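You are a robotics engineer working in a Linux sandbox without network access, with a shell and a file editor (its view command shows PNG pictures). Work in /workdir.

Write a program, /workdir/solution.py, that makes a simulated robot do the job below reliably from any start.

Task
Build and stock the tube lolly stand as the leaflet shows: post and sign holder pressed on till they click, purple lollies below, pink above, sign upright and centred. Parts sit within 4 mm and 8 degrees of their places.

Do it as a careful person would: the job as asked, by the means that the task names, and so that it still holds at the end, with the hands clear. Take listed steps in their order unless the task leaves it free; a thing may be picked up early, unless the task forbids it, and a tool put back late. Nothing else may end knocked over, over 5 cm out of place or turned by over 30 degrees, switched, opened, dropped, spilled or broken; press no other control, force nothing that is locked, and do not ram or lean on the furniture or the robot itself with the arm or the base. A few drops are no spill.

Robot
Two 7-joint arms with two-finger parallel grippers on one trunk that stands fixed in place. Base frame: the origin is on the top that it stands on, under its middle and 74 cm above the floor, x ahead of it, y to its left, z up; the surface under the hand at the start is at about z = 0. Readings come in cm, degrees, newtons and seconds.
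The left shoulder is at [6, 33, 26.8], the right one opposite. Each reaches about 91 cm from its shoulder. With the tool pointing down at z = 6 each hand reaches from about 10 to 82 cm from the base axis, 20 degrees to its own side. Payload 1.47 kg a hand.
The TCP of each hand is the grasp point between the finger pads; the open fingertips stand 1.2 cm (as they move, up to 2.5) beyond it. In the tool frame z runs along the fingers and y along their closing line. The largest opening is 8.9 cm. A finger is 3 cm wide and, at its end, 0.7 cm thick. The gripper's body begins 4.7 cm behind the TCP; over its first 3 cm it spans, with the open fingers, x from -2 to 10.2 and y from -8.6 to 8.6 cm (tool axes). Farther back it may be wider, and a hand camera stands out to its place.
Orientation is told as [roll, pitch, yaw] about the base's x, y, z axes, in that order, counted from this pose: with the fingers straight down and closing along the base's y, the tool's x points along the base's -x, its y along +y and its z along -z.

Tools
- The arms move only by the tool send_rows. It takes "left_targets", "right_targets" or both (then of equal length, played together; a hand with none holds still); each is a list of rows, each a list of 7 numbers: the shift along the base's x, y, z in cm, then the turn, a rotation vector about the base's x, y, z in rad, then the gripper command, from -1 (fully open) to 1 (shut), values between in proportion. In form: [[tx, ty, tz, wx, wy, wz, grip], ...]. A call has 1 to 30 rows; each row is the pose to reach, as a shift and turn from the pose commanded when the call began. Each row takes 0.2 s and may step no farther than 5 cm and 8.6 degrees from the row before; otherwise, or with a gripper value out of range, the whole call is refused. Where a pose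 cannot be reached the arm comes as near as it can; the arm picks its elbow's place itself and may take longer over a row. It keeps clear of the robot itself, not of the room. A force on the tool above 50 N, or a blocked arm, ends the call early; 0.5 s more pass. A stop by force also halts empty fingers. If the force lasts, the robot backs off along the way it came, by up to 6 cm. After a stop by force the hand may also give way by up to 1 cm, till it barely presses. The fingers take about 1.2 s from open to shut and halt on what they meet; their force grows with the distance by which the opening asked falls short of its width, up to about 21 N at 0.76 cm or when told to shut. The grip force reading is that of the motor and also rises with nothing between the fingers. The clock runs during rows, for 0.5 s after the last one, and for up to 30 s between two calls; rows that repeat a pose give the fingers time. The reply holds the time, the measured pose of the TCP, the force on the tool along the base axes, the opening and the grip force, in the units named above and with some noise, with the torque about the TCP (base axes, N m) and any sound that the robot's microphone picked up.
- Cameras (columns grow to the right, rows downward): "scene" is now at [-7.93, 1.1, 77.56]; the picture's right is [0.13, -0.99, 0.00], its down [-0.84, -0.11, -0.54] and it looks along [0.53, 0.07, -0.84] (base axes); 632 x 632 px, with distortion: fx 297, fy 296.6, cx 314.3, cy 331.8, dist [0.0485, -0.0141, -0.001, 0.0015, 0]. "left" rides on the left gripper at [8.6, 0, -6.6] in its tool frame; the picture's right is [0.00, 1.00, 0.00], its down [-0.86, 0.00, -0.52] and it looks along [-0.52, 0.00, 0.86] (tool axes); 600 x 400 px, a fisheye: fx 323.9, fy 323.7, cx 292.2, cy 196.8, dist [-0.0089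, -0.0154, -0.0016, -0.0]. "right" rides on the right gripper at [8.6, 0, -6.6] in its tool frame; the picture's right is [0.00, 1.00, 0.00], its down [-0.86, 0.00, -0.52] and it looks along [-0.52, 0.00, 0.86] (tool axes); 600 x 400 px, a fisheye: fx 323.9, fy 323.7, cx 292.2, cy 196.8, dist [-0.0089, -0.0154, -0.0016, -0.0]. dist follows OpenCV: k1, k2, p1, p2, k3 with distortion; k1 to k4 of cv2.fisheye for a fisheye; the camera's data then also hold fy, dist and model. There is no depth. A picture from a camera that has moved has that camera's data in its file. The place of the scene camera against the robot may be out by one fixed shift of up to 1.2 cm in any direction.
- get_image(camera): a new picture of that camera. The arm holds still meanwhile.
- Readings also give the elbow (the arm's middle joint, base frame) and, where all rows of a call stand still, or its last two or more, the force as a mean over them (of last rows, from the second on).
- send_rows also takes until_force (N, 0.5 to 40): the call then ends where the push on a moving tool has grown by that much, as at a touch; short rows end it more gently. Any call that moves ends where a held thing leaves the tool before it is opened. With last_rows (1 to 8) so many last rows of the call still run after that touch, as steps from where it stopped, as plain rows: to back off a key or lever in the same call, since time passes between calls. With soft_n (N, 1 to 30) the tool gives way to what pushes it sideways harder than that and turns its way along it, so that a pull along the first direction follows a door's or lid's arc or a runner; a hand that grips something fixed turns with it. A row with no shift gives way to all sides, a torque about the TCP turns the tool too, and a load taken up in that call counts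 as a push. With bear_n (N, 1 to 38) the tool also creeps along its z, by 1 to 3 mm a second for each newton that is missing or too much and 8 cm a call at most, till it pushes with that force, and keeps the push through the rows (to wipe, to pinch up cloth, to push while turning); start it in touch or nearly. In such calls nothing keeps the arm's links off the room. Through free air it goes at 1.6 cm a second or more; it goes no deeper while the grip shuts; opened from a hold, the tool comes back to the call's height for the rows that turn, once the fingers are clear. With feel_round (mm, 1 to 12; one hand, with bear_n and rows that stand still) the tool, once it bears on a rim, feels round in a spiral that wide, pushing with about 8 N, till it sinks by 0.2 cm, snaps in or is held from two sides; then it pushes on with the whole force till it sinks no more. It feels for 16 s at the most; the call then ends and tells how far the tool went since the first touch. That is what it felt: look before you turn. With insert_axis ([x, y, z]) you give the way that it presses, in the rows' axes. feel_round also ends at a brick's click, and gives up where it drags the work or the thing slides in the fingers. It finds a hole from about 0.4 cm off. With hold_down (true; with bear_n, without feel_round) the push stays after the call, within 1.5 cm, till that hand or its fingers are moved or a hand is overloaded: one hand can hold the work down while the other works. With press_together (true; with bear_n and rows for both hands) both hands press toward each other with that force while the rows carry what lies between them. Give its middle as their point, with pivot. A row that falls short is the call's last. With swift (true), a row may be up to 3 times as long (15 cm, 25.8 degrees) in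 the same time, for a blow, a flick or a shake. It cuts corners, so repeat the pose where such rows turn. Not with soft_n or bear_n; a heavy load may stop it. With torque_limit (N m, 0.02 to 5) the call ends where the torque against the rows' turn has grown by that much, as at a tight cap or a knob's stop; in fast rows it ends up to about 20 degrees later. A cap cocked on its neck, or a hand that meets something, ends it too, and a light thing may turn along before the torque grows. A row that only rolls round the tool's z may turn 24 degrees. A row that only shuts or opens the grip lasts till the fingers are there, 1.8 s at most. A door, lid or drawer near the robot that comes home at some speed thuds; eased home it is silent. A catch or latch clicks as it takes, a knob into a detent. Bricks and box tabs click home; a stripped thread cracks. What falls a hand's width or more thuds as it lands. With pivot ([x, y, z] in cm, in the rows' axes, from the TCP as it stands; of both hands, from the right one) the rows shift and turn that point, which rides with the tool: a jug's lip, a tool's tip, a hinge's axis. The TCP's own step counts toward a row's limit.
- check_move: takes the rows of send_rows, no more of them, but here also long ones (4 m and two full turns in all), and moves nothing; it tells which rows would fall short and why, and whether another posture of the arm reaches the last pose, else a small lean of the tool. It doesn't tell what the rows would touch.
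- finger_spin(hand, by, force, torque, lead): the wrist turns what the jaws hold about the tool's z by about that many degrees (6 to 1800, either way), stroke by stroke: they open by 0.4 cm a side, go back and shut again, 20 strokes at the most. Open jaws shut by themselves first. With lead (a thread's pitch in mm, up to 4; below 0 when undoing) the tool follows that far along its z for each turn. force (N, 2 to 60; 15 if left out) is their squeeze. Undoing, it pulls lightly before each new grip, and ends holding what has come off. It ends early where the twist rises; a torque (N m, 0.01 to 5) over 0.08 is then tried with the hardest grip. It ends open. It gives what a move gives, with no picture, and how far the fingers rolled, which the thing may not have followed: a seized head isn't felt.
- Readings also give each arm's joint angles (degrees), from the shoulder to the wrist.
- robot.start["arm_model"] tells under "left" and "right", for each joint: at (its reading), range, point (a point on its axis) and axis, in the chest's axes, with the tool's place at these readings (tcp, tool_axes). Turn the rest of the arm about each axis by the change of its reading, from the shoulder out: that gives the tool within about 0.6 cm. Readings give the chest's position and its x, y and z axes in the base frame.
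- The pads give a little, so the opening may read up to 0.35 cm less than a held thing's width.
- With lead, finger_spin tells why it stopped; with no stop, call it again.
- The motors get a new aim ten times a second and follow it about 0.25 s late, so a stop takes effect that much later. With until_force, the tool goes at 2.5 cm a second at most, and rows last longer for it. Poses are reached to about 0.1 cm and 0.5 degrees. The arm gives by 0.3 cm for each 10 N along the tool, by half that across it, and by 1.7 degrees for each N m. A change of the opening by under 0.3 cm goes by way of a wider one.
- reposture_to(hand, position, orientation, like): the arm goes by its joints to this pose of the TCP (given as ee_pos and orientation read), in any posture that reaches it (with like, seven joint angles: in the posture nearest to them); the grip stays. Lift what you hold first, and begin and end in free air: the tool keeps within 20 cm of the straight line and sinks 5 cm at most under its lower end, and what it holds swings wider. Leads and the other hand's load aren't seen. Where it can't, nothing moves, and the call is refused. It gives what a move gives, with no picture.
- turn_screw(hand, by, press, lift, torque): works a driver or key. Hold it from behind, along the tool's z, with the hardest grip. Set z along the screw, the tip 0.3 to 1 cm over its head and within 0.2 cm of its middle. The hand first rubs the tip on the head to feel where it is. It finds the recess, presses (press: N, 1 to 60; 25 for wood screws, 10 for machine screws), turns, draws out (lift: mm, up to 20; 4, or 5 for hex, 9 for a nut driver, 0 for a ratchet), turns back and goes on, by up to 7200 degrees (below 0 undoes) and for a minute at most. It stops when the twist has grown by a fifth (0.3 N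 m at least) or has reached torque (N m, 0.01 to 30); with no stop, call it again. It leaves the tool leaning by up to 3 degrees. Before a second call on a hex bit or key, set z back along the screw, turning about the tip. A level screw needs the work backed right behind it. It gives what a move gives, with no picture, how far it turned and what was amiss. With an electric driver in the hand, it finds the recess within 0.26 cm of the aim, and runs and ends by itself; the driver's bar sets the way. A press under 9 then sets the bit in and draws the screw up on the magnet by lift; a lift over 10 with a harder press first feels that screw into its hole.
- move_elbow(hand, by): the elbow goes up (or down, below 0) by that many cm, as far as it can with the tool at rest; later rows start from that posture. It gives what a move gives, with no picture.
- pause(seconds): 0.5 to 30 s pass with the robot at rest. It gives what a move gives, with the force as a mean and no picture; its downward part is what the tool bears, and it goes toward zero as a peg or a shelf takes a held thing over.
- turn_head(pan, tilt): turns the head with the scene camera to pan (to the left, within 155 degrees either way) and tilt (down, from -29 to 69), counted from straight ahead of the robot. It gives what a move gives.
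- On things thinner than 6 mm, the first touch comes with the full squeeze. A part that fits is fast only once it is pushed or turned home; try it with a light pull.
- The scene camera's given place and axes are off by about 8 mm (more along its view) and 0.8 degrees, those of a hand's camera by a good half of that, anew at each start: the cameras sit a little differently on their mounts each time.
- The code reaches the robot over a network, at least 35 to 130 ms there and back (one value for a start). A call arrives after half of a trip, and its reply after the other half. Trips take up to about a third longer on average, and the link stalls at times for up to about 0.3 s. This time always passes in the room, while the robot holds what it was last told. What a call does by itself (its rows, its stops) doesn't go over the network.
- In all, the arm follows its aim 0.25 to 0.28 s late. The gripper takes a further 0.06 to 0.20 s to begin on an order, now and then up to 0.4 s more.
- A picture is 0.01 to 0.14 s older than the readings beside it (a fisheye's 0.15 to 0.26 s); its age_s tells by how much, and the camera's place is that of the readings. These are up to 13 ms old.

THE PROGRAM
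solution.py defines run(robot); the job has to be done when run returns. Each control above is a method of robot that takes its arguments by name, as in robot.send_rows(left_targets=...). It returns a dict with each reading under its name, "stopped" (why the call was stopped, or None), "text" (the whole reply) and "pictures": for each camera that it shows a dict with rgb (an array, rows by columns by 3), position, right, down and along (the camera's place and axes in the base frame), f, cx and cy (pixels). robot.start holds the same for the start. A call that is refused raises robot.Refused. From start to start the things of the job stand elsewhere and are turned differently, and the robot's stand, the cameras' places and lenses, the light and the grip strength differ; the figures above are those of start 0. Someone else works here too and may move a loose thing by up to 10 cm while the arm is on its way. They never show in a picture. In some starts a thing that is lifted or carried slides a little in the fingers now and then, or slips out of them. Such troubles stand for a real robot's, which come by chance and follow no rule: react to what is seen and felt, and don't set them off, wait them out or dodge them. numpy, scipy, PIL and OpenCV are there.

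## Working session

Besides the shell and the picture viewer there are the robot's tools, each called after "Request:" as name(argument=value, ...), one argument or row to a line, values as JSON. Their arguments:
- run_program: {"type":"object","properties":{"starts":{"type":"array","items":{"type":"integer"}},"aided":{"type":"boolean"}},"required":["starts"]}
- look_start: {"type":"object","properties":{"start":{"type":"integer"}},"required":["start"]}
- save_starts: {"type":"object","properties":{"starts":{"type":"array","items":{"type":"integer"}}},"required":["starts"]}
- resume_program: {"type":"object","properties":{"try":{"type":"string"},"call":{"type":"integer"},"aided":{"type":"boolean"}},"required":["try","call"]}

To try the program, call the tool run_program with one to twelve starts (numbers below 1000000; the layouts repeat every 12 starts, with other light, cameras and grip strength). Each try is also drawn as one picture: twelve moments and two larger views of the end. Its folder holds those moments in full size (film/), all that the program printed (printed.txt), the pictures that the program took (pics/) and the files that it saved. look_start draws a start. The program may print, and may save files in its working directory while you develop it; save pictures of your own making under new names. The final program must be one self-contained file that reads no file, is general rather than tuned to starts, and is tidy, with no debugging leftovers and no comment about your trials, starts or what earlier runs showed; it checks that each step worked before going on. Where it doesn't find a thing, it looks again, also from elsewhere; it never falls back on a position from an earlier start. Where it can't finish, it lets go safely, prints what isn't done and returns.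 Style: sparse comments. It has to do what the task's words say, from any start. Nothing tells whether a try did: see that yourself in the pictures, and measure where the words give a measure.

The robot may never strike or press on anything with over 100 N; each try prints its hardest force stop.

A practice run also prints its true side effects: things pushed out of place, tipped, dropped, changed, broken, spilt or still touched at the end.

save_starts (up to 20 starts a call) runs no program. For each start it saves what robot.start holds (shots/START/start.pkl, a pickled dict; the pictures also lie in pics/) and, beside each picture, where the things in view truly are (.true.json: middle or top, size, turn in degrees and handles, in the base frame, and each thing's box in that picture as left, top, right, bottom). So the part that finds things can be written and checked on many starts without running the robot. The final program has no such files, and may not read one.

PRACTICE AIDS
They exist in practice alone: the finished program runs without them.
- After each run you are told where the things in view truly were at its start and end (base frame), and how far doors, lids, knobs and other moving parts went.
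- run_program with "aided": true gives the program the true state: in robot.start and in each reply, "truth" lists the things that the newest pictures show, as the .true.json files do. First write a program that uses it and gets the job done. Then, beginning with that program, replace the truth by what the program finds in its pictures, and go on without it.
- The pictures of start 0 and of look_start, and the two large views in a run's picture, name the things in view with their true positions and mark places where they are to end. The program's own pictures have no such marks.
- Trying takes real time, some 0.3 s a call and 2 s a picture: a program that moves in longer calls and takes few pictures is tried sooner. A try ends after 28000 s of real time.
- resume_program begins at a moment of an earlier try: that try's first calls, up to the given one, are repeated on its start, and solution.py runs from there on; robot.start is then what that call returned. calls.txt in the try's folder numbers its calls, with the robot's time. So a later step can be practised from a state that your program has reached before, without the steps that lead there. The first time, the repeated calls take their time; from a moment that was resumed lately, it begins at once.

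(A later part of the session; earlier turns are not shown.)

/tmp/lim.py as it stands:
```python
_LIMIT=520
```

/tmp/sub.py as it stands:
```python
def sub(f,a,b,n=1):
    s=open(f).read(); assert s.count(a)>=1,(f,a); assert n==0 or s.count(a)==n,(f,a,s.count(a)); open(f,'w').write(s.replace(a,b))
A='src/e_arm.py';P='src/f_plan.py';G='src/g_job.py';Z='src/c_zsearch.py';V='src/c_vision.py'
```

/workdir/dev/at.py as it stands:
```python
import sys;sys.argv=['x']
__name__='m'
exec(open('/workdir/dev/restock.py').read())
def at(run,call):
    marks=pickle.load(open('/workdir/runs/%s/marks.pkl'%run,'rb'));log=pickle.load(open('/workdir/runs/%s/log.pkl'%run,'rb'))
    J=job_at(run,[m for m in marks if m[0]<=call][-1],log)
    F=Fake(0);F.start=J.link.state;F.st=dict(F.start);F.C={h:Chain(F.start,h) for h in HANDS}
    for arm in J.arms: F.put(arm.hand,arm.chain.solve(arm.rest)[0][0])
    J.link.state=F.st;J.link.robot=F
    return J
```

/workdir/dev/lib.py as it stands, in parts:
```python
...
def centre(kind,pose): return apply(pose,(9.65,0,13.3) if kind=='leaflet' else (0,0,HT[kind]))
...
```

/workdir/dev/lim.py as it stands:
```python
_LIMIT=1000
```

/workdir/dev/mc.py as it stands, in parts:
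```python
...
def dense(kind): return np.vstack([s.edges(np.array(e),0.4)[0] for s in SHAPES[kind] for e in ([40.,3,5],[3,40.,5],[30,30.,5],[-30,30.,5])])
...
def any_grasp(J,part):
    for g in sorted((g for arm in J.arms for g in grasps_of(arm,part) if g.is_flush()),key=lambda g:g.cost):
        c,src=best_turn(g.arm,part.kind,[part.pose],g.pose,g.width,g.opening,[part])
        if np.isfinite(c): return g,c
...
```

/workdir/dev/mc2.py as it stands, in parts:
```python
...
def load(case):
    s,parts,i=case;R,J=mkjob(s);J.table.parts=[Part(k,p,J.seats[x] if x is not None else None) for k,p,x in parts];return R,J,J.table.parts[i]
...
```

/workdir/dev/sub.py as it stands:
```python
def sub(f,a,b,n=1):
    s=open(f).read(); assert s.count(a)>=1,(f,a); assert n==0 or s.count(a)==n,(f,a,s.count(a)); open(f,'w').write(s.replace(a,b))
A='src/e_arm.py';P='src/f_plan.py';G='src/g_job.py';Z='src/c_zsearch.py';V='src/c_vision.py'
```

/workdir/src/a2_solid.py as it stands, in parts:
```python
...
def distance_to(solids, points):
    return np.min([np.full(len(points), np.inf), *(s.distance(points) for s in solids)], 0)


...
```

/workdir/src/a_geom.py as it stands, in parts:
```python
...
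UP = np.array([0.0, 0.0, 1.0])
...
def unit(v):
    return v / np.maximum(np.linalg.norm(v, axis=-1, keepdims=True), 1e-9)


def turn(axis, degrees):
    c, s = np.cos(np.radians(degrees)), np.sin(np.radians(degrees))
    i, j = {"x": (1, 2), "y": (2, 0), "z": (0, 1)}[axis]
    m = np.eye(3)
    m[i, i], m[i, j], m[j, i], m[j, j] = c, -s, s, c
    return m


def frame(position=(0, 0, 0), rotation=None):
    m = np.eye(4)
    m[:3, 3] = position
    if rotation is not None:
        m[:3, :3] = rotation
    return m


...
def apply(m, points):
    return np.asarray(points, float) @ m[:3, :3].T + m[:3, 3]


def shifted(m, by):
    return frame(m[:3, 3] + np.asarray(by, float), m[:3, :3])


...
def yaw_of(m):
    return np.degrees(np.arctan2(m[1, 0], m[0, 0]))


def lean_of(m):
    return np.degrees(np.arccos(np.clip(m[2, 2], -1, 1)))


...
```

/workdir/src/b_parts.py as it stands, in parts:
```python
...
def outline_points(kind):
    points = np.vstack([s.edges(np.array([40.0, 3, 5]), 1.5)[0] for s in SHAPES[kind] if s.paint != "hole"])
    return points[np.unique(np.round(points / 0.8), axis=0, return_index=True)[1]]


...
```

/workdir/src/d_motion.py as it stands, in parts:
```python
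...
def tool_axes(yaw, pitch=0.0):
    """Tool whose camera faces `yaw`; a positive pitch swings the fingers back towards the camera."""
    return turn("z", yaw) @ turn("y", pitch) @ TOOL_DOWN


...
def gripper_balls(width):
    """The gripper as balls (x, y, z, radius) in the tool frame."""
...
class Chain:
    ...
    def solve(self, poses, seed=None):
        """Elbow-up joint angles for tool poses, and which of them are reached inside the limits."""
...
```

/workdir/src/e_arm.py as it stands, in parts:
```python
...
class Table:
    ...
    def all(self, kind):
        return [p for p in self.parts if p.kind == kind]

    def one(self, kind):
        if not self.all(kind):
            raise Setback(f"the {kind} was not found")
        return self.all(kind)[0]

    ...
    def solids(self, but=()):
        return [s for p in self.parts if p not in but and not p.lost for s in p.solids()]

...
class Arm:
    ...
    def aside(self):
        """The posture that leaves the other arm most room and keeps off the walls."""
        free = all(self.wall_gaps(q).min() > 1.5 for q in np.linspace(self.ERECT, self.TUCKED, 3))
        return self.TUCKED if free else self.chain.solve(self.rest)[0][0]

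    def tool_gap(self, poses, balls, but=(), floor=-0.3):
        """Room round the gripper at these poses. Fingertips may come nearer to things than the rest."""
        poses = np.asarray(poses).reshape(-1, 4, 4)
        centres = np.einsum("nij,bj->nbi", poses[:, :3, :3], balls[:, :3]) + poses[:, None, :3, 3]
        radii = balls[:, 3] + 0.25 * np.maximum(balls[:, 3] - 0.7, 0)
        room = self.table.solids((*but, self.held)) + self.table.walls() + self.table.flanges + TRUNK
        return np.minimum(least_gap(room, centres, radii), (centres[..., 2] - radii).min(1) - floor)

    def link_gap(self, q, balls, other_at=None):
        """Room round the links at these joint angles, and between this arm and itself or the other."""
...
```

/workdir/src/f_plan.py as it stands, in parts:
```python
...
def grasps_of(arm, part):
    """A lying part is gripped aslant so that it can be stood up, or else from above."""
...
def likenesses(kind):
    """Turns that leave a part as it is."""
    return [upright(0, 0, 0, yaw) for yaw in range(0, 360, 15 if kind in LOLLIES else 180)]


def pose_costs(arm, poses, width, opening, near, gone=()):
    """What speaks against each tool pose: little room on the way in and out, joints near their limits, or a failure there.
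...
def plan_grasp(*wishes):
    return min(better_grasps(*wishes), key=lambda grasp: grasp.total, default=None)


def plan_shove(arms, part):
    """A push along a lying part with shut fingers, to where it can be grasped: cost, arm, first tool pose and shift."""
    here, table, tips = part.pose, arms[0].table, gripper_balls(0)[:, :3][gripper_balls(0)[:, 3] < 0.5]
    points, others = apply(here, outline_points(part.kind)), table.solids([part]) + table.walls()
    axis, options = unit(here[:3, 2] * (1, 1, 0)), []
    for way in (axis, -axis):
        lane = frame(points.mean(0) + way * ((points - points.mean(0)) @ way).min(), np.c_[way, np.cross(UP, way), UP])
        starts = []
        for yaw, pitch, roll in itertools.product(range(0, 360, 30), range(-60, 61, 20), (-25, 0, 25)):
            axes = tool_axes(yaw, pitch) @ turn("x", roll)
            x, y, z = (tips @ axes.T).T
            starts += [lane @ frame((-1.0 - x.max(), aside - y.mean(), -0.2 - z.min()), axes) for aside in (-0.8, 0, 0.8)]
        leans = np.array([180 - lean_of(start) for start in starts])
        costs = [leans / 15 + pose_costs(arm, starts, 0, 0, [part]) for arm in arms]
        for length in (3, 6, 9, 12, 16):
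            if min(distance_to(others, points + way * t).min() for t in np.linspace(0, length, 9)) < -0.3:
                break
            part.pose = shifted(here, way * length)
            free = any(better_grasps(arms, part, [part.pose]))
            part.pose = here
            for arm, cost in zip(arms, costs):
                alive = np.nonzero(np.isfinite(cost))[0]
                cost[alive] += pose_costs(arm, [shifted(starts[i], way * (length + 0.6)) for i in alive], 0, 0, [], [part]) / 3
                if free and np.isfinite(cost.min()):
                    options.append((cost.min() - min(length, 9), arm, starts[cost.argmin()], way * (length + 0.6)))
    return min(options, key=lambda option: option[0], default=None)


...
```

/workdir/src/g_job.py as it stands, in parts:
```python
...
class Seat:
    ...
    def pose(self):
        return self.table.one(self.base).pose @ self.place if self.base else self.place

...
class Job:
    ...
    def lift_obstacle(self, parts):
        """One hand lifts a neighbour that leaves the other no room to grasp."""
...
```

```bash
cd /workdir && cat src/d_motion.py | sed -n 1,60p; cat > /tmp/a.py <<'E'
exec(open('/workdir/dev/at.py').read())
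J=at('053_start142',219);J.table.bounds[:2]=-52,67
print(J.table.one('leaflet').pose)
part=[p for p in J.table.all('purple') if not p.seat][0];here=part.pose
for lee in (.25,.02):
  for a in J.arms: a.leeway=lee
  way=unit(here[:3,2]*(1,1,0))
  for d in (0,3,6,9,12,16):
    part.pose=shifted(here,way*d);t=time.time()
    g=plan_grasp(J.arms,part,[part.pose]);print(lee,d,part.middle,g and (g.arm.hand,g.total,g.cost,g.width),'%.1fs'%(time.time()-t))
  part.pose=here;t=time.time();print(plan_shove(J.arms,part),time.time()-t)
E
python3 /tmp/a.py; sed -n 1,60p dev/mc.py
```

```text
# ---------------------------------------------------------------- robot model

CAMERA_AT = np.array([8.6, 0.0, -6.6])
CAMERA_PITCH = 31.2


def tool_axes(yaw, pitch=0.0):
    """Tool whose camera faces `yaw`; a positive pitch swings the fingers back towards the camera."""
    return turn("z", yaw) @ turn("y", pitch) @ TOOL_DOWN


def viewpoint(target, yaw, pitch, distance):
    """Tool pose from which the hand camera has `target` in the middle of its picture."""
    axes = tool_axes(yaw, pitch)
    along = axes @ turn("y", -CAMERA_PITCH)[:, 2]
    return frame(np.asarray(target, float) - distance * along - axes @ CAMERA_AT, axes)


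def fingertip(width):
    """How far the fingertips stand beyond the TCP."""
    return np.sqrt(5.5 ** 2 - (width / 2 - 0.9) ** 2) - 3.0


def gripper_balls(width):
    """The gripper as balls (x, y, z, radius) in the tool frame."""
    tip, half = fingertip(width), width / 2
    knee = np.array([np.interp(width, [0, 4.5, 8.9], v) for v in ([4.4, 6.4, 7.8], [-4.2, -5.1, -6.6])])
    root = np.array([half + 1.1, tip - 4.5])
    balls = []
    for side in (-1, 1):
        balls += [(x, side * (half + 0.35), tip - z, 0.36) for x in (-1.2, -0.6, 0, 0.6, 1.2) for z in (0.35, 0.9)]
        balls += [(x, side * (half + 0.65), tip - z, 0.68) for x in (-0.95, 0, 0.95) for z in (1.65, 2.6, 3.6)]
        for t in np.linspace(0, 1, 5):
            y, z = root + t * (knee - root)
            balls += [(x * (1 - t), side * y, z, 0.95) for x in (-0.7, 0.7)]
    balls += [(x, y, -6.0, 1.5) for x in (-1, 1) for y in (-4, -2, 0, 2, 4)]
    balls += [(0, y, -8.8, 3.2) for y in (-2.4, 0, 2.4)]
    balls += [(0, y, -12.5, 3.9) for y in (-1.4, 1.4)]
    balls += [(0, 0, -17, 5.2), (-3.8, 0, -9, 2.3), (-3.8, 0, -11, 2.3), (6, 0, -10.5, 1.5)]
    balls += [(9.0, y, -7.8, 2.1) for y in (-0.8, 0.8)]
    return np.array(balls)


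class Chain:
    """Kinematics of one arm, for batches of joint angles in degrees."""

    # Balls round the right arm's links when it points straight up: link, place from the shoulder, radius.
    LINKS = np.array(
        [(1, 0, 0, 0, 5.5), (2, 0, 7, 0, 5.3), (2, 0, 8, 6, 4.7), (2, 0, 6.5, 12, 4.9), (2, 0, 1.5, 14, 5),
         (2, 0, 0, 19, 4.8), (3, 2, 0, 24, 5), (3, 5.2, 0, 29.3, 5.5), (4, 5.2, -7, 29.3, 5.2), (4, 2, -8, 35, 4.5),
         (4, -1, -6.5, 40, 4.7), (4, -2.5, -1.5, 42, 4.8), (4, -2.5, 0, 47, 4.5), (5, -2.5, 0, 52, 4.5),
         (5, -2.5, 3, 57, 4.6), (5, -2.5, 5.5, 63.5, 4.6), (6, -2.5, -1, 63.5, 4.8), (6, -10.1, 0, 62, 4.8),
         (6, -10.1, 0, 67, 4.5)])

    def __init__(self, start, hand):
        model, chest = start["arm_model"][hand], np.array(start["chest position"], float)
        self.at, self.limits = np.array(model["at"], float), np.array(model["range"], float)
        self.points, self.axes = np.array(model["point"]) + chest, unit(np.array(model["axis"], float))
[[ 1.    0.01  0.   52.37]
 [-0.01  1.    0.    5.85]
 [ 0.    0.    1.    0.  ]
 [ 0.    0.    0.    1.  ]]
0.25 0 [50.26 -1.82  1.13] None 0.4s
0.25 3 [50.05 -4.81  1.13] ('left', np.float64(15.76044727245933), 3.75, 2.12) 0.5s
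0.25 6 [49.85 -7.81  1.13] ('left', np.float64(16.802460306956178), 4.75, 2.12) 0.5s
0.25 9 [ 49.64 -10.8    1.13] ('right', np.float64(10.558554419747127), 1.35, 2.12) 0.6s
0.25 12 [ 49.43 -13.79   1.13] ('right', np.float64(6.813672553673571), 2.25, 2.12) 0.8s
0.25 16 [ 49.16 -17.78   1.13] ('right', np.float64(4.162998055117184), 2.75, 2.12) 0.7s
None 3.99404239654541
0.02 0 [50.26 -1.82  1.13] None 0.4s
0.02 3 [50.05 -4.81  1.13] ('left', np.float64(15.76044727245933), 3.75, 2.12) 0.5s
0.02 6 [49.85 -7.81  1.13] ('left', np.float64(16.802460306956178), 4.75, 2.12) 0.5s
0.02 9 [ 49.64 -10.8    1.13] ('right', np.float64(10.558554419747127), 1.35, 2.12) 0.7s
0.02 12 [ 49.43 -13.79   1.13] ('right', np.float64(6.813672553673571), 2.25, 2.12) 0.9s
0.02 16 [ 49.16 -17.78   1.13] ('right', np.float64(4.162998055117184), 2.75, 2.12) 0.7s
None 4.022608041763306
"""python3 dev/mc.py kind seed n layouts...: lying parts rolled against things; is there a grasp?"""
exec(open('/workdir/dev/t1.py').read().split("if __name__")[0])
def scene(s,kind,rng):
    R,J=mkjob(s);order=[x.kind for x in J.seats];idx=[i for i,k in enumerate(order) if k==kind];upto=rng.choice(idx)
    for seat in J.seats[:upto]:
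        p=[p for p in J.table.all(seat.kind) if not p.seat][0];p.pose,p.seat=seat.pose,seat
    part=[p for p in J.table.all(kind) if not p.seat][0];return R,J,part
def dense(kind): return np.vstack([s.edges(np.array(e),0.4)[0] for s in SHAPES[kind] for e in ([40.,3,5],[3,40.,5],[30,30.,5],[-30,30.,5])])
def settle(J,part,rng):
    S=J.table.solids([part])+J.table.walls()+J.table.flanges+TRUNK;r={'post':1.25,'holder':.8}.get(part.kind,1.07);L={'post':14.65,'holder':7.8}.get(part.kind,8)
    pts=dense(part.kind);a,b=part.pose[:2,3],J.table.one('foot').pose[:2,3]
    def pose(c,yaw): return upright(*c,r,yaw)@frame(rotation=turn('y',90)@turn('z',90))@frame((0,0,-L/2))
    def room(c,yaw): return distance_to(S,apply(pose(c,yaw),pts)).min()
    while True:
        c=a+rng.uniform(0,1)*(b-a)+rng.normal(0,5,2);yaw=rng.uniform(0,360)
        if room(c,yaw)>0.1 and 3<c[0]<60 and all(np.abs(t.pose[:2,3]-c).max()>6 for t in J.table.all('tray')): break
    for i in range(int(rng.uniform(0,40) if part.kind!='holder' else 0)*3):
        moves=[(c+.33*(turn('z',yaw)[:2,1]),yaw)]+[(c+.15*turn('z',yaw)[:2,1],yaw+k) for k in (-3,3)]
        m=next((m for m in moves if room(*m)>0),None)
        if m is None or m[0][0]<2: break
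        c,yaw=m
    return pose(c,yaw),room(c,yaw)
def any_grasp(J,part):
    for g in sorted((g for arm in J.arms for g in grasps_of(arm,part) if g.is_flush()),key=lambda g:g.cost):
        c,src=best_turn(g.arm,part.kind,[part.pose],g.pose,g.width,g.opening,[part])
        if np.isfinite(c): return g,c
if __name__=='__main__':
    kind=sys.argv[1];rng=np.random.default_rng(int(sys.argv[2]));out=[];n=0
    for s in map(int,sys.argv[4:]):
        for i in range(int(sys.argv[3])):
            R,J,part=scene(s,kind,rng);part.pose,room=settle(J,part,rng);g=any_grasp(J,part);n+=1
            if not g:
                near=sorted((distance_to(p.solids(),apply(part.pose,dense(kind))).min(),p.kind) for p in J.table.parts if p is not part)[:3]
                print(s,centre(kind,part.pose),'yaw %.0f'%np.degrees(np.arctan2(part.pose[1,2],part.pose[0,2])),['%s %.1f'%(k,d) for d,k in near],flush=True)
                out.append((s,[(p.kind,p.pose,J.seats.index(p.seat) if p.seat else None) for p in J.table.parts],J.table.parts.index(part)))
    print(len(out),'of',n);pickle.dump(out,open('/tmp/mc_%s_%s.pkl'%(kind,sys.argv[2]),'wb'))
```

```bash
cd /workdir && nproc && cat dev/mc2.py; sed -n 1,30p dev/t1.py | cut -c1-260; (for k in purple pink; do for sd in 11 12; do OMP_NUM_THREADS=1 timeout 500 python3 dev/mc.py $k $sd 12 0 1 2 3 4 5 6 7 8 9 10 11 > /tmp/mc_$k$sd.txt 2>&1 & done; done; wait); tail -qn1 /tmp/mc_p*1[12].txt
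```

```text
2
exec(open('/workdir/dev/mc.py').read().split("if __name__=='__main__'")[0])
def load(case):
    s,parts,i=case;R,J=mkjob(s);J.table.parts=[Part(k,p,J.seats[x] if x is not None else None) for k,p,x in parts];return R,J,J.table.parts[i]
if __name__=='__main__':
  for n,case in enumerate(pickle.load(open(sys.argv[1],'rb'))):
    R,J,part=load(case);c=centre(part.kind,part.pose)
    if c[0]>56 or c[1]>59 or c[1]<-49: continue
    near=sorted((distance_to(p.solids(),apply(part.pose,dense(part.kind))).min(),p.kind) for p in J.table.parts if p is not part)[:3]
    t=time.time();g=any_grasp(J,part);sh=None if g else plan_shove(J.arms,part)
    print(n,case[0],c[:2].round(),' '.join('%s %.1f'%(k,d) for d,k in near),'=> grasp %.0f'%(g[1]+g[0].cost) if g else '=> shove %.0f %s %s'%(sh[0],sh[1].hand,sh[3].round()[:2]) if sh else '=> NONE','%.0fs'%(time.time()-t),flush=True)
exec(open('/workdir/dev/lib.py').read());exec(open('/workdir/dev/fake.py').read())
import sys
EDGE={0:-52,1:-52,2:-47,3:-57,4:-52,5:-52,6:-52,7:-52,8:-63,9:-55.5,10:-52.5,11:-51.5}
def mkjob(s):
    R=Fake(s);J=Job(R);J.table.parts=truth_parts(s);J.table.bounds[:2]=EDGE[s],62
    for a in J.arms: R.put(a.hand,a.chain.solve(a.rest)[0][0]);J.link.state=R.st
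    return R,J
def show(g): return '%s %s %s cost %.1f pitch %.0f w %.1f'%(g.kind,g.source[:3,3],g.arm.hand,g.total,lean_of(g.pose@frame(rotation=TOOL_DOWN)),g.width)
def step(R,J,loose,seats,say=print):
    for i in range(4):
        t=time.time();g=J.plan(loose,seats)
        if not g: say('  NO PLAN',loose[0].kind,[p.pose[:3,3] for p in loose],'%.0fs'%(time.time()-t));return False
        a,part=g.arm,g.part;R.put(a.hand,a.chain.solve(a.rest)[0][0]);J.link.state=R.st;a.tucked=False
        a.other.make_way(g.source@g.pose);a.open_to(g.opening);tk=a.other.tucked
        if not a.travel(backed(g.source@g.pose,7)): a.shunned.append(g.source@g.pose);say('  no route',show(g));continue
        for S in (seats,None):
            S=S or J.spare_seats(part)
            c,pose,seat=min([(*best_turn(a,part.kind,[s.pose],g.pose,g.width,g.width+.8,J.nearby(part.kind),[part]),s) for s in S],key=lambda c:c[0])
            if np.isfinite(c): break
        if g.total>5 or S is not seats or i or tk or a.other.tucked: say('  ',show(g),'tuck'*bool(tk),'late tuck'*bool(a.other.tucked and not tk),'direct' if S is seats else 'restage %s lean %.0f'%(pose[:3,3],lean_of(pose)),'%.0fs'%(time.time()-t))
        part.pose=pose
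        if S is seats: part.seat=seat;return True
    return False
if __name__=='__main__':
  for s in map(int,sys.argv[1:]):
    R,J=mkjob(s);print('--',s)
    while seats:=J.empty_seats():
        seats=[x for x in seats if x.kind==seats[0].kind];loose=[p for p in J.table.all(seats[0].kind) if not p.seat]
        if not step(R,J,loose,seats): loose[0].pose,loose[0].seat=seats[0].pose,seats[0]
49 of 144
51 of 144
27 of 144
30 of 144
```

```bash
cd /workdir && (for k in purple pink; do (for sd in 11 12; do OMP_NUM_THREADS=1 timeout 280 python3 dev/mc2.py /tmp/mc_${k}_$sd.pkl > /tmp/m2_$k$sd.txt 2>&1; done) & done; wait); for f in /tmp/m2_p*1[12].txt; do echo $f $(wc -l < $f) $(grep -c NONE $f); grep NONE $f; done
```

```text
/tmp/m2_pink11.txt 48 13
1 0 [28. -7.] foot 0.0 purple 1.8 rest 3.7 => NONE 3s
3 0 [ 28. -15.] pink 0.0 tray 1.5 foot 1.5 => NONE 2s
4 0 [27. -4.] foot 0.0 purple 1.3 rest 3.3 => NONE 5s
7 1 [38. -3.] foot 0.1 purple 1.7 sign 2.0 => NONE 4s
14 3 [48. -4.] leaflet 0.3 foot 3.1 purple 4.9 => NONE 6s
20 4 [ 51. -11.] leaflet 0.0 pink 9.5 foot 11.9 => NONE 7s
21 5 [39. -4.] foot 0.0 pink 0.3 purple 1.2 => NONE 6s
36 9 [10. -9.] rest 0.0 block 0.2 sign 2.1 => NONE 5s
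41 10 [ 30. -18.] tray 0.1 rest 1.6 sign 3.4 => NONE 5s
42 10 [36. -8.] foot 0.1 purple 1.5 pink 3.2 => NONE 4s
44 10 [ 51. -10.] leaflet 0.2 foot 3.2 purple 6.7 => NONE 6s
45 10 [ 25. -13.] rest 0.1 tray 1.9 sign 2.2 => NONE 7s
46 10 [ 28. -10.] pink 0.0 rest 0.1 sign 2.3 => NONE 2s
/tmp/m2_pink12.txt 48 9
4 1 [41. -2.] foot 0.1 purple 1.9 leaflet 2.5 => NONE 6s
7 1 [ 29. -16.] rest 0.1 pink 0.1 tray 0.8 => NONE 6s
10 2 [ 21. -15.] pink 0.1 sign 0.2 rest 0.8 => NONE 4s
13 3 [ 51. -12.] leaflet 0.0 foot 10.2 pink 11.1 => NONE 5s
21 5 [49. -5.] leaflet 0.0 foot 3.9 purple 7.4 => NONE 6s
22 5 [39. -4.] foot 0.0 pink 1.0 purple 1.2 => NONE 6s
36 8 [ 13. -22.] sign 0.0 tray 13.4 pink 13.9 => NONE 5s
39 9 [ 7. -6.] block 0.0 rest 3.6 sign 4.2 => NONE 6s
41 10 [51. -8.] leaflet 0.1 foot 2.0 purple 4.8 => NONE 6s
/tmp/m2_purple11.txt 15 3
5 2 [52. 22.] leaflet 0.8 foot 10.1 purple 13.7 => NONE 4s
11 3 [17. 14.] tier 0.0 purple 0.1 block 0.4 => NONE 4s
14 6 [17. 13.] block 0.1 holder 2.1 post 2.2 => NONE 4s
/tmp/m2_purple12.txt 27 4
7 3 [53. 17.] leaflet 0.2 tray 8.0 foot 8.2 => NONE 4s
8 3 [ 6. -2.] holder 6.8 sign 8.6 rest 8.7 => NONE 6s
11 5 [29. 19.] tier 0.1 purple 0.2 foot 6.5 => NONE 4s
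28 10 [51.  8.] leaflet 0.3 foot 1.1 purple 3.1 => NONE 7s
```

```bash
cd /workdir && cat > /tmp/coll.py <<'E'
import pickle
H=[]
for k in ('pink','purple'):
  for sd in (11,12):
    C=pickle.load(open('/tmp/mc_%s_%d.pkl'%(k,sd),'rb'))
    H+=[C[int(l.split()[0])] for l in open('/tmp/m2_%s%d.txt'%(k,sd)) if 'NONE' in l]
exec(open('/workdir/dev/at.py').read())
J=at('053_start142',219);part=[p for p in J.table.all('purple') if not p.seat][0]
H.append((10,[(p.kind,p.pose,J.seats.index(p.seat) if p.seat else None) for p in J.table.parts],J.table.parts.index(part)))
pickle.dump(H,open('/workdir/dev/hard.pkl','wb'));print(len(H))
E
python3 /tmp/coll.py; cat > dev/mc3.py <<'E'
exec(open('/workdir/dev/mc2.py').read().split("if __name__=='__main__':\n  for n")[0])
H=pickle.load(open('/workdir/dev/hard.pkl','rb'))
for n in map(int,sys.argv[1:]):
    R,J,part=load(H[n]);c=centre(part.kind,part.pose)
    for a in J.arms: a.leeway=.02
    near=sorted((distance_to(p.solids(),apply(part.pose,dense(part.kind))).min(),p.kind) for p in J.table.parts if p is not part)[:3]
    t=time.time();g=any_grasp(J,part);sh=None if g else plan_shove(J.arms,part)
    J.pick=lambda g:True;Arm.park=lambda a:None
    lift=not g and not sh and J.lift_obstacle([part])
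    print(n,H[n][0],part.kind,c[:2].round(),' '.join('%s %.1f'%(k,d) for d,k in near),'=> grasp %.0f w%.1f'%(g[1]+g[0].cost,g[0].width) if g else '=> shove %.0f %s %s'%(sh[0],sh[1].hand,sh[3].round()[:2]) if sh else '=> lift' if lift else '=> NONE','%.0fs'%(time.time()-t),flush=True)
E
export OMP_NUM_THREADS=1; (python3 dev/mc3.py $(seq 0 14) > /tmp/o1 2>&1 & python3 dev/mc3.py $(seq 15 29) > /tmp/o2 2>&1; wait); cat /tmp/o1 /tmp/o2
```

```text
30
0 0 pink [28. -7.] foot 0.0 purple 1.8 rest 3.7 => lift 4s
1 0 pink [ 28. -15.] pink 0.0 tray 1.5 foot 1.5 => lift 5s
2 0 pink [27. -4.] foot 0.0 purple 1.3 rest 3.3 => NONE 7s
3 1 pink [38. -3.] foot 0.1 purple 1.7 sign 2.0 => grasp 19 w8.0 1s
4 3 pink [48. -4.] leaflet 0.3 foot 3.1 purple 4.9 => NONE 8s
5 4 pink [ 51. -11.] leaflet 0.0 pink 9.5 foot 11.9 => lift 9s
6 5 pink [39. -4.] foot 0.0 pink 0.3 purple 1.2 => shove 4 left [-6. -2.] 6s
7 9 pink [10. -9.] rest 0.0 block 0.2 sign 2.1 => lift 7s
8 10 pink [ 30. -18.] tray 0.1 rest 1.6 sign 3.4 => grasp 20 w8.0 0s
9 10 pink [36. -8.] foot 0.1 purple 1.5 pink 3.2 => NONE 5s
10 10 pink [ 51. -10.] leaflet 0.2 foot 3.2 purple 6.7 => shove 7 left [  0. -10.] 5s
11 10 pink [ 25. -13.] rest 0.1 tray 1.9 sign 2.2 => lift 5s
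12 10 pink [ 28. -10.] pink 0.0 rest 0.1 sign 2.3 => grasp 15 w2.1 0s
13 1 pink [41. -2.] foot 0.1 purple 1.9 leaflet 2.5 => shove 7 left [-3. -2.] 5s
14 1 pink [ 29. -16.] rest 0.1 pink 0.1 tray 0.8 => shove 4 right [-4. -9.] 5s
15 2 pink [ 21. -15.] pink 0.1 sign 0.2 rest 0.8 => shove 11 right [ 0. -4.] 5s
16 3 pink [ 51. -12.] leaflet 0.0 foot 10.2 pink 11.1 => NONE 7s
17 5 pink [49. -5.] leaflet 0.0 foot 3.9 purple 7.4 => shove 6 left [ -0. -10.] 5s
18 5 pink [39. -4.] foot 0.0 pink 1.0 purple 1.2 => lift 7s
19 8 pink [ 13. -22.] sign 0.0 tray 13.4 pink 13.9 => shove 2 right [-1. -4.] 5s
20 9 pink [ 7. -6.] block 0.0 rest 3.6 sign 4.2 => grasp 14 w2.1 0s
21 10 pink [51. -8.] leaflet 0.1 foot 2.0 purple 4.8 => NONE 7s
22 2 purple [52. 22.] leaflet 0.8 foot 10.1 purple 13.7 => NONE 5s
23 3 purple [17. 14.] tier 0.0 purple 0.1 block 0.4 => shove 6 left [-0.  4.] 4s
24 6 purple [17. 13.] block 0.1 holder 2.1 post 2.2 => shove 2 right [6. 2.] 4s
25 3 purple [53. 17.] leaflet 0.2 tray 8.0 foot 8.2 => NONE 5s
26 3 purple [ 6. -2.] holder 6.8 sign 8.6 rest 8.7 => shove 2 left [1. 4.] 5s
27 5 purple [29. 19.] tier 0.1 purple 0.2 foot 6.5 => grasp 11 w2.1 0s
28 10 purple [51.  8.] leaflet 0.3 foot 1.1 purple 3.1 => NONE 8s
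29 10 purple [50. -2.] foot 0.4 leaflet 0.9 purple 1.4 => NONE 7s
```

```bash
cd /workdir && cat > /tmp/a.py <<'E'
exec(open('/workdir/dev/mc2.py').read().split("if __name__=='__main__':\n  for n")[0])
H=pickle.load(open('/workdir/dev/hard.pkl','rb'))
for n in (22,25,16,4,21,28,29):
    R,J,part=load(H[n]);print('--',n,part.middle,part.pose[:3,2],'leaflet',J.table.one('leaflet').pose[:2,3],yaw_of(J.table.one('leaflet').pose))
    best=[]
    for arm in J.arms:
      for g in grasps_of(arm,part):
        if g.width!=8.0: continue
        P=[part.pose@s@g.pose for s in likenesses(part.kind)];P=[p for p in P if p[2,2]<-.2]
        balls=gripper_balls(g.opening);low=[(apply(p,balls[:,:3])[:,2]-1.25*balls[:,3]).min() for p in P]
        tg=arm.tool_gap(P,balls,[part],-8);q,fine=arm.chain.solve(P);lg=arm.link_gap(q,balls,arm.other.aside())
        best+=[(t,l,k,f,180-lean_of(p),p[0,0],g.cost) for t,l,k,f,p in zip(tg,low,lg,fine,P) if l>-.05]
    print(np.array(sorted(best,reverse=True)[:4]))
E
python3 /tmp/a.py
```

```text
-- 22 [52.23 22.41  1.07] [-0.83  0.56  0.  ] leaflet [46.75  4.4 ] 0.0
[[-1.81  0.33  0.48  0.   45.   -0.4  13.  ]
 [-1.81  0.33 -1.54  1.   45.   -0.4  13.  ]
 [-2.31  0.34 -0.36  0.   60.   -0.28 13.  ]
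 [-2.31  0.34 -4.05  1.   60.   -0.28 13.  ]]
-- 25 [52.68 17.41  1.07] [0.05 1.   0.  ] leaflet [49.55  3.6 ] -4.0
[[-0.81  0.11  7.    1.   15.   -0.96 12.  ]
 [-0.81  0.11  7.    1.   15.   -0.96 12.  ]
 [-0.82  0.34  7.    1.   30.   -0.86 13.  ]
 [-0.82  0.34  7.    1.   30.   -0.86 13.  ]]
-- 16 [ 50.54 -12.18   1.07] [0.03 1.   0.  ] leaflet [49.55  3.6 ] -4.0
[[-0.98  0.11  7.    1.   15.   -0.97 12.  ]
 [-0.98  0.11  1.58  1.   15.   -0.97 12.  ]
 [-1.19  0.37  7.    1.   15.   -0.97 13.  ]
 [-1.19  0.37  2.01  1.   15.   -0.97 13.  ]]
-- 4 [47.63 -4.59  1.07] [-0.11 -0.99  0.  ] leaflet [49.55  3.6 ] -4.0
[[-0.29  0.41  2.57  1.    0.    0.99 12.  ]
 [-0.29  0.41  0.99  1.    0.    0.99 12.  ]
 [-0.89  0.11  0.88  1.   15.    0.96 12.  ]
 [-0.89  0.11  0.86  1.   15.    0.96 12.  ]]
-- 21 [50.76 -8.45  1.07] [ 0. -1.  0.] leaflet [51.75  5.7 ] 0.0
[[-0.58  0.41  2.02  1.    0.    1.   12.  ]
 [-0.58  0.41 -0.19  1.    0.    1.   12.  ]
 [-0.82  0.37  1.55  1.   15.    0.97 13.  ]
 [-0.82  0.37  1.53  1.   15.    0.97 13.  ]]
-- 28 [50.59  8.01  1.07] [-0. -1.  0.] leaflet [51.75  5.7 ] 0.0
[[-0.44  0.41  6.08  1.    0.    1.   12.  ]
 [-0.44  0.41  6.06  1.    0.    1.   12.  ]
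 [-0.96  0.37  1.7   1.   15.    0.97 13.  ]
 [-0.96  0.37  1.67  1.   15.    0.97 13.  ]]
-- 29 [50.26 -1.82  1.13] [-0.07 -1.    0.02] leaflet [52.37  5.85] -0.3523750099348282
[[-0.78  0.09  1.49  1.   15.12  0.96 12.  ]
 [-0.78  0.09  1.47  1.   15.12  0.96 12.  ]
 [-1.09  0.4   5.95  1.    0.95  1.   13.  ]
 [-1.09  0.4   5.94  1.    0.95  1.   13.  ]]
```

```bash
cd /workdir && cat > /tmp/a.py <<'E'
exec(open('/workdir/dev/mc2.py').read().split("if __name__=='__main__':\n  for n")[0])
H=pickle.load(open('/workdir/dev/hard.pkl','rb'));rng=np.random.default_rng(0)
for n in map(int,sys.argv[1:]):
    R,J,part=load(H[n]);print('--',n,part.middle)
    here=part.pose;balls=gripper_balls(0);tips=balls[:,:3][balls[:,3]<.5];points=apply(here,outline_points(part.kind));axis=unit(here[:3,2]*(1,1,0))
    for a in J.arms: a.leeway=.02
    for way in (axis,-axis):
        lane = frame(points.mean(0) + way * ((points - points.mean(0)) @ way).min(), np.c_[way, np.cross(UP, way), UP])
        X=rng.uniform((0,-60,-50,-1.2,-.2),(360,60,50,1.2,.45),(8000,5));S=[];t=time.time()
        for yaw,pitch,roll,aside,h in X:
            axes = tool_axes(yaw, pitch) @ turn("x", roll);x,y,z=(tips@axes.T).T
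            S.append(lane @ frame((-1.0 - x.max(), aside - y.mean(), h - z.min()), axes))
        C=np.minimum(*[pose_costs(a,S,0,0,[part]) for a in J.arms]);ok=np.isfinite(C)
        print(way,ok.sum(),'%.0fs'%(time.time()-t));
        if ok.any():
            g=J.arms[0].tool_gap(np.array(S)[ok],balls,[part],-8);print(np.c_[X[ok],C[ok],g][np.argsort(-g)[:3]])
E
export OMP_NUM_THREADS=1; (python3 /tmp/a.py 29 28 21 > /tmp/o1 2>&1 & python3 /tmp/a.py 4 2 9 0 > /tmp/o2 2>&1; wait); cat /tmp/o1 /tmp/o2
```

```text
-- 29 [50.26 -1.82  1.13]
[-0.07 -1.    0.  ] 316 6s
[[177.37  42.36  15.19  -0.26   0.21   3.63   1.24]
 [216.48  29.07  -2.9    0.32   0.38   3.77   1.09]
 [180.77  25.14  10.18  -0.16  -0.07   4.18   1.08]]
[ 0.07  1.   -0.  ] 640 6s
[[142.1    6.42 -16.47   0.48   0.12   1.78   1.8 ]
 [353.95  -5.75   6.9   -0.09   0.44   2.35   1.76]
 [322.03 -15.47  28.43   0.94   0.4    1.93   1.75]]
-- 28 [50.59  8.01  1.07]
[-0. -1.  0.] 1080 8s
[[201.09  35.    33.84  -1.16   0.16   2.45   2.17]
 [209.62  44.83  21.14  -1.17   0.06   4.28   2.13]
 [195.71  28.54  17.41  -0.97   0.39   4.19   1.98]]
[ 0.  1. -0.] 33 4s
[[  9.6   48.98   7.84  -0.3    0.43   5.96   0.45]
 [186.21 -34.14 -10.91  -0.18  -0.12   5.34   0.42]
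 [ 11.75  33.58   5.25  -0.32   0.23   5.88   0.4 ]]
-- 21 [50.76 -8.45  1.07]
[ 0. -1.  0.] 31 4s
[[189.52 -40.28  23.26  -0.42   0.43   4.83   0.57]
 [353.62  45.74 -12.33  -0.28   0.4    5.94   0.53]
 [174.32 -42.37   7.16  -0.13   0.44   5.09   0.45]]
[-0.  1. -0.] 1350 8s
[[170.82  27.51 -30.35   1.1    0.45   5.67   1.94]
 [338.47 -33.28  -0.44   1.06   0.42   1.47   1.93]
 [157.79  42.9  -20.41   1.19   0.08   4.11   1.93]]
-- 4 [47.63 -4.59  1.07]
[-0.11 -0.99  0.  ] 57 5s
[[349.84  40.99  -7.28  -0.63   0.16   2.73   1.38]
 [325.17  41.92  12.5   -0.83   0.34   2.83   1.18]
 [  6.05  40.51 -11.61  -0.97   0.42   4.24   1.08]]
[ 0.11  0.99 -0.  ] 689 7s
[[210.34  27.63 -19.23   1.2    0.08   2.87   1.83]
 [221.65  11.01  -9.13   1.13   0.4    1.8    1.71]
 [ 18.57 -23.51  16.68   0.68   0.4    2.32   1.65]]
-- 2 [27.22 -4.53  1.07]
[ 0.09 -1.    0.  ] 1784 10s
[[321.27 -16.88 -18.15  -1.13   0.06   0.34   3.29]
 [150.81  32.68  11.04  -0.91   0.38   2.5    3.24]
 [168.86  51.45  -5.32  -1.09   0.33   1.73   3.22]]
[-0.09  1.   -0.  ] 55 4s
[[277.77  -9.93  22.79   1.09   0.25   3.85   0.7 ]
 [282.71  -8.03  -1.76   0.37   0.42   4.78   0.67]
 [263.34  -1.48 -13.79   0.62   0.35   4.94   0.64]]
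-- 9 [36.26 -7.71  1.07]
[ 0.93 -0.36  0.  ] 183 4s
[[287.2   49.09  26.23  -1.01   0.22   3.59   0.8 ]
 [174.31  51.41 -19.51   0.79   0.31   3.73   0.78]
 [242.26   1.17 -38.35   0.97   0.19   3.57   0.75]]
[-0.93  0.36 -0.  ] 437 5s
[[60.15 45.58 -2.18  0.35  0.42  2.75  1.71]
 [56.82 44.18 -9.79  1.    0.38  3.    1.66]
 [45.63 48.28  1.36  0.51  0.27  3.18  1.62]]
-- 0 [27.77 -7.36  1.07]
[ 0.34 -0.94  0.  ] 1199 7s
[[152.17  38.56   9.34  -1.01   0.43   4.49   3.04]
 [168.47  36.7    7.79  -1.12  -0.08   3.58   3.  ]
 [169.23  27.62   0.49  -1.03   0.37   2.37   2.63]]
[-0.34  0.94 -0.  ] 28 4s
[[259.41 -11.41  11.81   1.02   0.13   3.37   0.92]
 [ 33.39   3.37   2.99   0.54   0.31   5.62   0.48]
 [ 38.57   6.57   6.74   0.83   0.2    5.98   0.44]]
```

```bash
cd /workdir && cat > /tmp/e.py <<'E'
exec(open('/workdir/dev/sub.py').read())
sub(P,'''        for yaw, pitch, roll in itertools.product(range(0, 360, 30), range(-60, 61, 20), (-25, 0, 25)):
            axes = tool_axes(yaw, pitch) @ turn("x", roll)
            x, y, z = (tips @ axes.T).T
            starts += [lane @ frame((-1.0 - x.max(), aside - y.mean(), -0.2 - z.min()), axes) for aside in (-0.8, 0, 0.8)]
''','''        for yaw, pitch, roll, aside, rise in np.random.default_rng(0).uniform(-1, 1, (6000, 5)) * (180, 60, 35, 0.9, 0.35):
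            axes = tool_axes(yaw, pitch) @ turn("x", roll)
            x, y, z = (tips @ axes.T).T
            if np.hypot(y - y.mean() + aside, z - z.min() + rise)[x > x.max() - 0.7].min() < 0.7:
                starts.append(lane @ frame((-1.0 - x.max(), aside - y.mean(), rise - z.min()), axes))
''')
E
python3 /tmp/e.py; export OMP_NUM_THREADS=1; (python3 dev/mc3.py 0 1 2 4 6 7 9 10 11 13 > /tmp/o1 2>&1 & python3 dev/mc3.py 14 15 17 18 19 21 23 24 26 28 29 > /tmp/o2 2>&1; wait); cat /tmp/o1 /tmp/o2
```

```text
0 0 pink [28. -7.] foot 0.0 purple 1.8 rest 3.7 => shove 5 right [-1.  3.] 7s
1 0 pink [ 28. -15.] pink 0.0 tray 1.5 foot 1.5 => lift 9s
2 0 pink [27. -4.] foot 0.0 purple 1.3 rest 3.3 => shove 5 right [-0.  4.] 12s
4 3 pink [48. -4.] leaflet 0.3 foot 3.1 purple 4.9 => shove -0 left [ -1. -10.] 13s
6 5 pink [39. -4.] foot 0.0 pink 0.3 purple 1.2 => shove -0 right [-6. -2.] 10s
7 9 pink [10. -9.] rest 0.0 block 0.2 sign 2.1 => lift 12s
9 10 pink [36. -8.] foot 0.1 purple 1.5 pink 3.2 => NONE 10s
10 10 pink [ 51. -10.] leaflet 0.2 foot 3.2 purple 6.7 => shove -1 right [  0. -10.] 15s
11 10 pink [ 25. -13.] rest 0.1 tray 1.9 sign 2.2 => shove 3 right [  1. -10.] 8s
13 1 pink [41. -2.] foot 0.1 purple 1.9 leaflet 2.5 => shove 4 left [-3. -2.] 11s
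14 1 pink [ 29. -16.] rest 0.1 pink 0.1 tray 0.8 => shove -0 right [-4. -9.] 12s
15 2 pink [ 21. -15.] pink 0.1 sign 0.2 rest 0.8 => shove 8 left [ 0. -4.] 11s
17 5 pink [49. -5.] leaflet 0.0 foot 3.9 purple 7.4 => shove 2 left [ -0. -10.] 14s
18 5 pink [39. -4.] foot 0.0 pink 1.0 purple 1.2 => shove 2 left [-9. -2.] 11s
19 8 pink [ 13. -22.] sign 0.0 tray 13.4 pink 13.9 => shove 3 right [-1. -4.] 9s
21 10 pink [51. -8.] leaflet 0.1 foot 2.0 purple 4.8 => shove 1 right [  0. -10.] 11s
23 3 purple [17. 14.] tier 0.0 purple 0.1 block 0.4 => shove 5 left [-0.  4.] 8s
24 6 purple [17. 13.] block 0.1 holder 2.1 post 2.2 => shove 1 right [6. 2.] 11s
26 3 purple [ 6. -2.] holder 6.8 sign 8.6 rest 8.7 => shove 1 left [1. 4.] 10s
28 10 purple [51.  8.] leaflet 0.3 foot 1.1 purple 3.1 => NONE 13s
29 10 purple [50. -2.] foot 0.4 leaflet 0.9 purple 1.4 => shove 10 right [-0. -4.] 9s
```

```bash
cd /workdir && cat > /tmp/e.py <<'E'
exec(open('/workdir/dev/sub.py').read())
sub(P,'''    """A push along a lying part with shut fingers, to where it can be grasped: cost, arm, first tool pose and shift."""
''','''    """A push along a lying part, to where it can be grasped or at least away from the stand: cost, arm, first tool pose and shift."""
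''')
sub(P,'''    axis, options = unit(here[:3, 2] * (1, 1, 0)), []
''','''    axis, outward, options = unit(here[:3, 2] * (1, 1, 0)), part.middle - table.one("foot").middle, []
''')
sub(P,'''                if free and np.isfinite(cost.min()):
                    options.append((cost.min() - min(length, 9), arm, starts[cost.argmin()], way * (length + 0.6)))
''','''                if np.isfinite(cost.min()) and (free or way @ outward > -1 and np.linalg.norm(outward) < 16):
                    options.append((cost.min() - min(length, 9) - 20 * free, arm, starts[cost.argmin()], way * (length + 0.6)))
''')
E
python3 /tmp/e.py; export OMP_NUM_THREADS=1; (python3 dev/mc3.py 9 1 > /tmp/o1 2>&1 & python3 dev/mc3.py 28 29 > /tmp/o2 2>&1; wait); cat /tmp/o1 /tmp/o2; echo "_LIMIT=300" > /tmp/lim.py; python3 dev/mkresume.py 053_start142 183 -52 67; ./build.sh /tmp/res.py dev/rec.py /tmp/lim.py
```

```text
9 10 pink [36. -8.] foot 0.1 purple 1.5 pink 3.2 => shove 4 left [-3.  1.] 9s
1 0 pink [ 28. -15.] pink 0.0 tray 1.5 foot 1.5 => lift 8s
28 10 purple [51.  8.] leaflet 0.3 foot 1.1 purple 3.1 => shove 3 left [ 0. 10.] 12s
29 10 purple [50. -2.] foot 0.4 leaflet 0.9 purple 1.4 => shove -10 right [-0. -4.] 10s
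183 shove
2089 solution.py
```

Request:
resume_program(
  try="053_start142",
  call=631,
  aided=true,
)

```text
start 142: the program ran to its end; ended at 2146 s after 300 calls; force stops 0; side effects: none; picture: runs/054_start142/film.png
truly, at the start (base frame, cm): weighted stand foot middle [40.5, 1.0, 1.9], turned 0.0 degrees; upper tier middle [36.4, 20.7, 1.2], turned -93.0 degrees; stand sign middle [21.9, -12.3, 5.1], turned -84.0 degrees; purple tube lolly middle [20.3, 27.3, 4.0], turned 2.0 degrees; purple tube lolly middle [25.9, 23.5, 4.0], turned -78.0 degrees; purple tube lolly middle [45.8, 37.4, 4.0], turned 176.0 degrees; purple tube lolly middle [22.8, 49.9, 4.0], turned 73.0 degrees; pink tube lolly middle [31.1, -17.6, 4.0], turned 175.0 degrees; pink tube lolly middle [44.0, -13.2, 4.0], turned 102.0 degrees; pink tube lolly middle [27.7, -6.3, 4.0], turned -20.0 degrees; pink tube lolly middle [44.5, -31.1, 4.0], turned -41.0 degrees; stand post middle [22.6, 9.7, 8.2], turned -109.0 degrees; sign holder middle [13.7, 18.4, 3.9], turned -149.0 degrees; leaflet middle [61.4, 5.7, 13.3], turned -90.0 degrees; grape lolly tray middle [33.0, 39.0, 1.1], turned -90.0 degrees; parts block middle [21.5, 6.4, 1.3], turned -109.0 degrees
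truly, at the end (base frame, cm): weighted stand foot middle [40.5, 1.0, 1.9], turned 0.0 degrees; upper tier middle [36.4, 20.7, 1.2], turned -93.0 degrees; stand sign middle [21.9, -12.3, 5.1], turned -84.0 degrees; purple tube lolly middle [40.5, -5.5, 5.8], turned 58.0 degrees; purple tube lolly middle [40.5, 7.6, 5.8], turned -107.0 degrees; purple tube lolly middle [33.9, 1.0, 5.8], turned 131.0 degrees; purple tube lolly middle [50.8, 13.8, 1.1], turned 179.0 degrees; pink tube lolly middle [31.1, -17.6, 4.0], turned 175.0 degrees; pink tube lolly middle [44.0, -13.2, 4.0], turned 102.0 degrees; pink tube lolly middle [27.7, -6.3, 4.0], turned -20.0 degrees; pink tube lolly middle [44.5, -31.1, 4.0], turned -41.0 degrees; stand post middle [22.6, 9.7, 8.2], turned -109.0 degrees; sign holder middle [13.7, 18.4, 3.9], turned -149.0 degrees; leaflet middle [61.8, 5.8, 13.3], turned -91.0 degrees; parts block middle [21.5, 6.4, 1.3], turned -109.0 degrees; sign rest middle [21.9, -12.3, 1.0], turned -84.0 degrees
Setback: no way was found to grasp the purple part.
Setback: the fingers met something on their way to the purple part.
Setback: the fingers met something on their way to the purple part.
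Setback: the fingers met something on their way to the purple part.
RuntimeError: call limit
calls 301, real 641 s, cpu 297 s
```

```bash
cd /workdir; wc -l runs/053_start142/calls.txt; cut -c1-200 runs/054_start142/dev.txt | grep -v "post  \[\|holder  \[" | head -50
```

```text
1101 runs/053_start142/calls.txt
  36 STOCK 15 views; edges [-52.  67.  66.] 
  36       purple  [50.59  2.67  1.07] lean 89 err[-0.05  0.07  0.04  0.   -1.06]
  36       purple  [49.48 -0.81  2.66] lean 101 err[ 0.03  0.02 -0.02  0.   -1.68]
  36       missing [] empty 10
  36 PICK purple right [49.48 -0.81  2.66] lean 101 cost 12.8 pitch 90
  51    hover err[0.03 0.07 0.01 0.   0.01] sup [0.77 0.81 0.77] n 203
  54    picked True w 2.12
  54    placed False  err[-0.11  0.08  3.53  0.   -0.2 ] sup [0.77 0.81 0.77] n203
  60    hold  err[-0.26 -0.01 -0.29  0.   -2.  ] sup [0.71 0.  ] n36 tip moved [-0.13 -0.03  0.42] swing 1.8
  65    hold  err[-0.23  0.01 -0.32  0.   -2.91] sup [0.67 0.01] n41 tip moved [-0.05 -0.02  0.12] swing 0.9
  66    push True off [ 0.02 -0.08 -0.22] F [-1.1 -0.1  0.3]
  68    placed True  err[-0.27  0.1  -0.73  0.   -2.  ] sup [0.7 0. ] n40
  68 PICK purple right [ 27.73 -40.     1.07] lean 90 cost 3.9 pitch 60
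  86    hover err[-0.12  0.14 -0.05  0.   -0.28] sup [0.9  0.86 0.83] n 212
  89    picked True w 2.12
  95    base foot err[0.02 0.12 0.   0.   0.  ] sup [0.51 0.64] n704 moved 0.00 0.0
  95    hold  err[-0.01  0.01  0.03  0.   -0.33] sup [0.72 0.86] n149 tip moved [ 0.27 -0.01  0.28] swing 2.8
  98    base foot err[0.02 0.12 0.   0.   0.  ] sup [0.55 0.65] n725 moved 0.00 0.0
  98    hold  err[-0.03  0.06  0.05  0.    0.44] sup [0.74 0.86] n155 tip moved [-0.01  0.06 -0.04] swing -0.0
  99    push True off [ 0.08 -0.04  0.01] F [-1.2 -1.5  6.2]
 103    placed True seat err[-0.08  0.12  0.    0.    0.  ] sup [0.76 0.78] n186
 114 SHOVE True purple [50.59  2.67  1.07] -> [50.51  8.65  1.07]
 114 SHOVE False purple [50.51  8.65  1.07] -> [50.51  8.65  1.07]
 114 PICK purple right [47.12  1.12  1.8 ] lean 0 cost 1.2 pitch 0
 121    hover err[-0.05  0.06 -0.    0.    0.  ] sup [0.88] n 125
 124    picked True w 2.17
 148 STOCK 8 views; edges [-52.  67.  66.] 
 148       purple  [50.83  8.83  1.22] lean 91 err[0.01 0.13 0.09 0.   0.53]
 148       missing [] empty 10
 154    base foot err[0.02 0.12 0.   0.   0.  ] sup [0.52 0.54] n790 moved 0.00 0.0
 154    hold  err[-0.02 -0.02 -0.1   0.    0.26] sup [0.72 0.52] n133 tip moved [-0.06 -0.01  0.06] swing -0.1
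 156    push True off [-0.02 -0.02 -0.07] F [-0.3 -1.2  5.1]
 160    placed True seat err[0.02 0.02 0.   0.   0.  ] sup [0.81 0.88] n167
 171 SHOVE True purple [50.83  8.83  1.22] -> [50.87 17.83  1.22]
 171 PICK purple left [50.87 17.83  1.22] lean 91 cost 13.4 pitch 60
 186   ! pick the fingers met something on their way to the purple part
 231 STOCK 15 views; edges [-52.  67.  66.] 
 231       purple  [50.86 17.88  1.03] lean 88 err[-0.02  0.09  0.05  0.   -1.66]
 231       missing [] empty 9
 231 PICK purple left [50.86 17.88  1.03] lean 88 cost 14.1 pitch 45
 246   ! pick the fingers met something on their way to the purple part
 285 STOCK 15 views; edges [-52.  67.  66.] 
 285       purple  [50.91 17.9   1.03] lean 88 err[ 0.04  0.1   0.04  0.   -1.52]
 285       missing [] empty 9
 285 PICK purple right [50.91 17.9   1.03] lean 88 cost 15.1 pitch 45
 300   ! pick the fingers met something on their way to the purple part
 300 Traceback (most recent call last):
  File "solution.py", line 2080, in run
    try: _run(REC)
         ~~~~^^^^^
```

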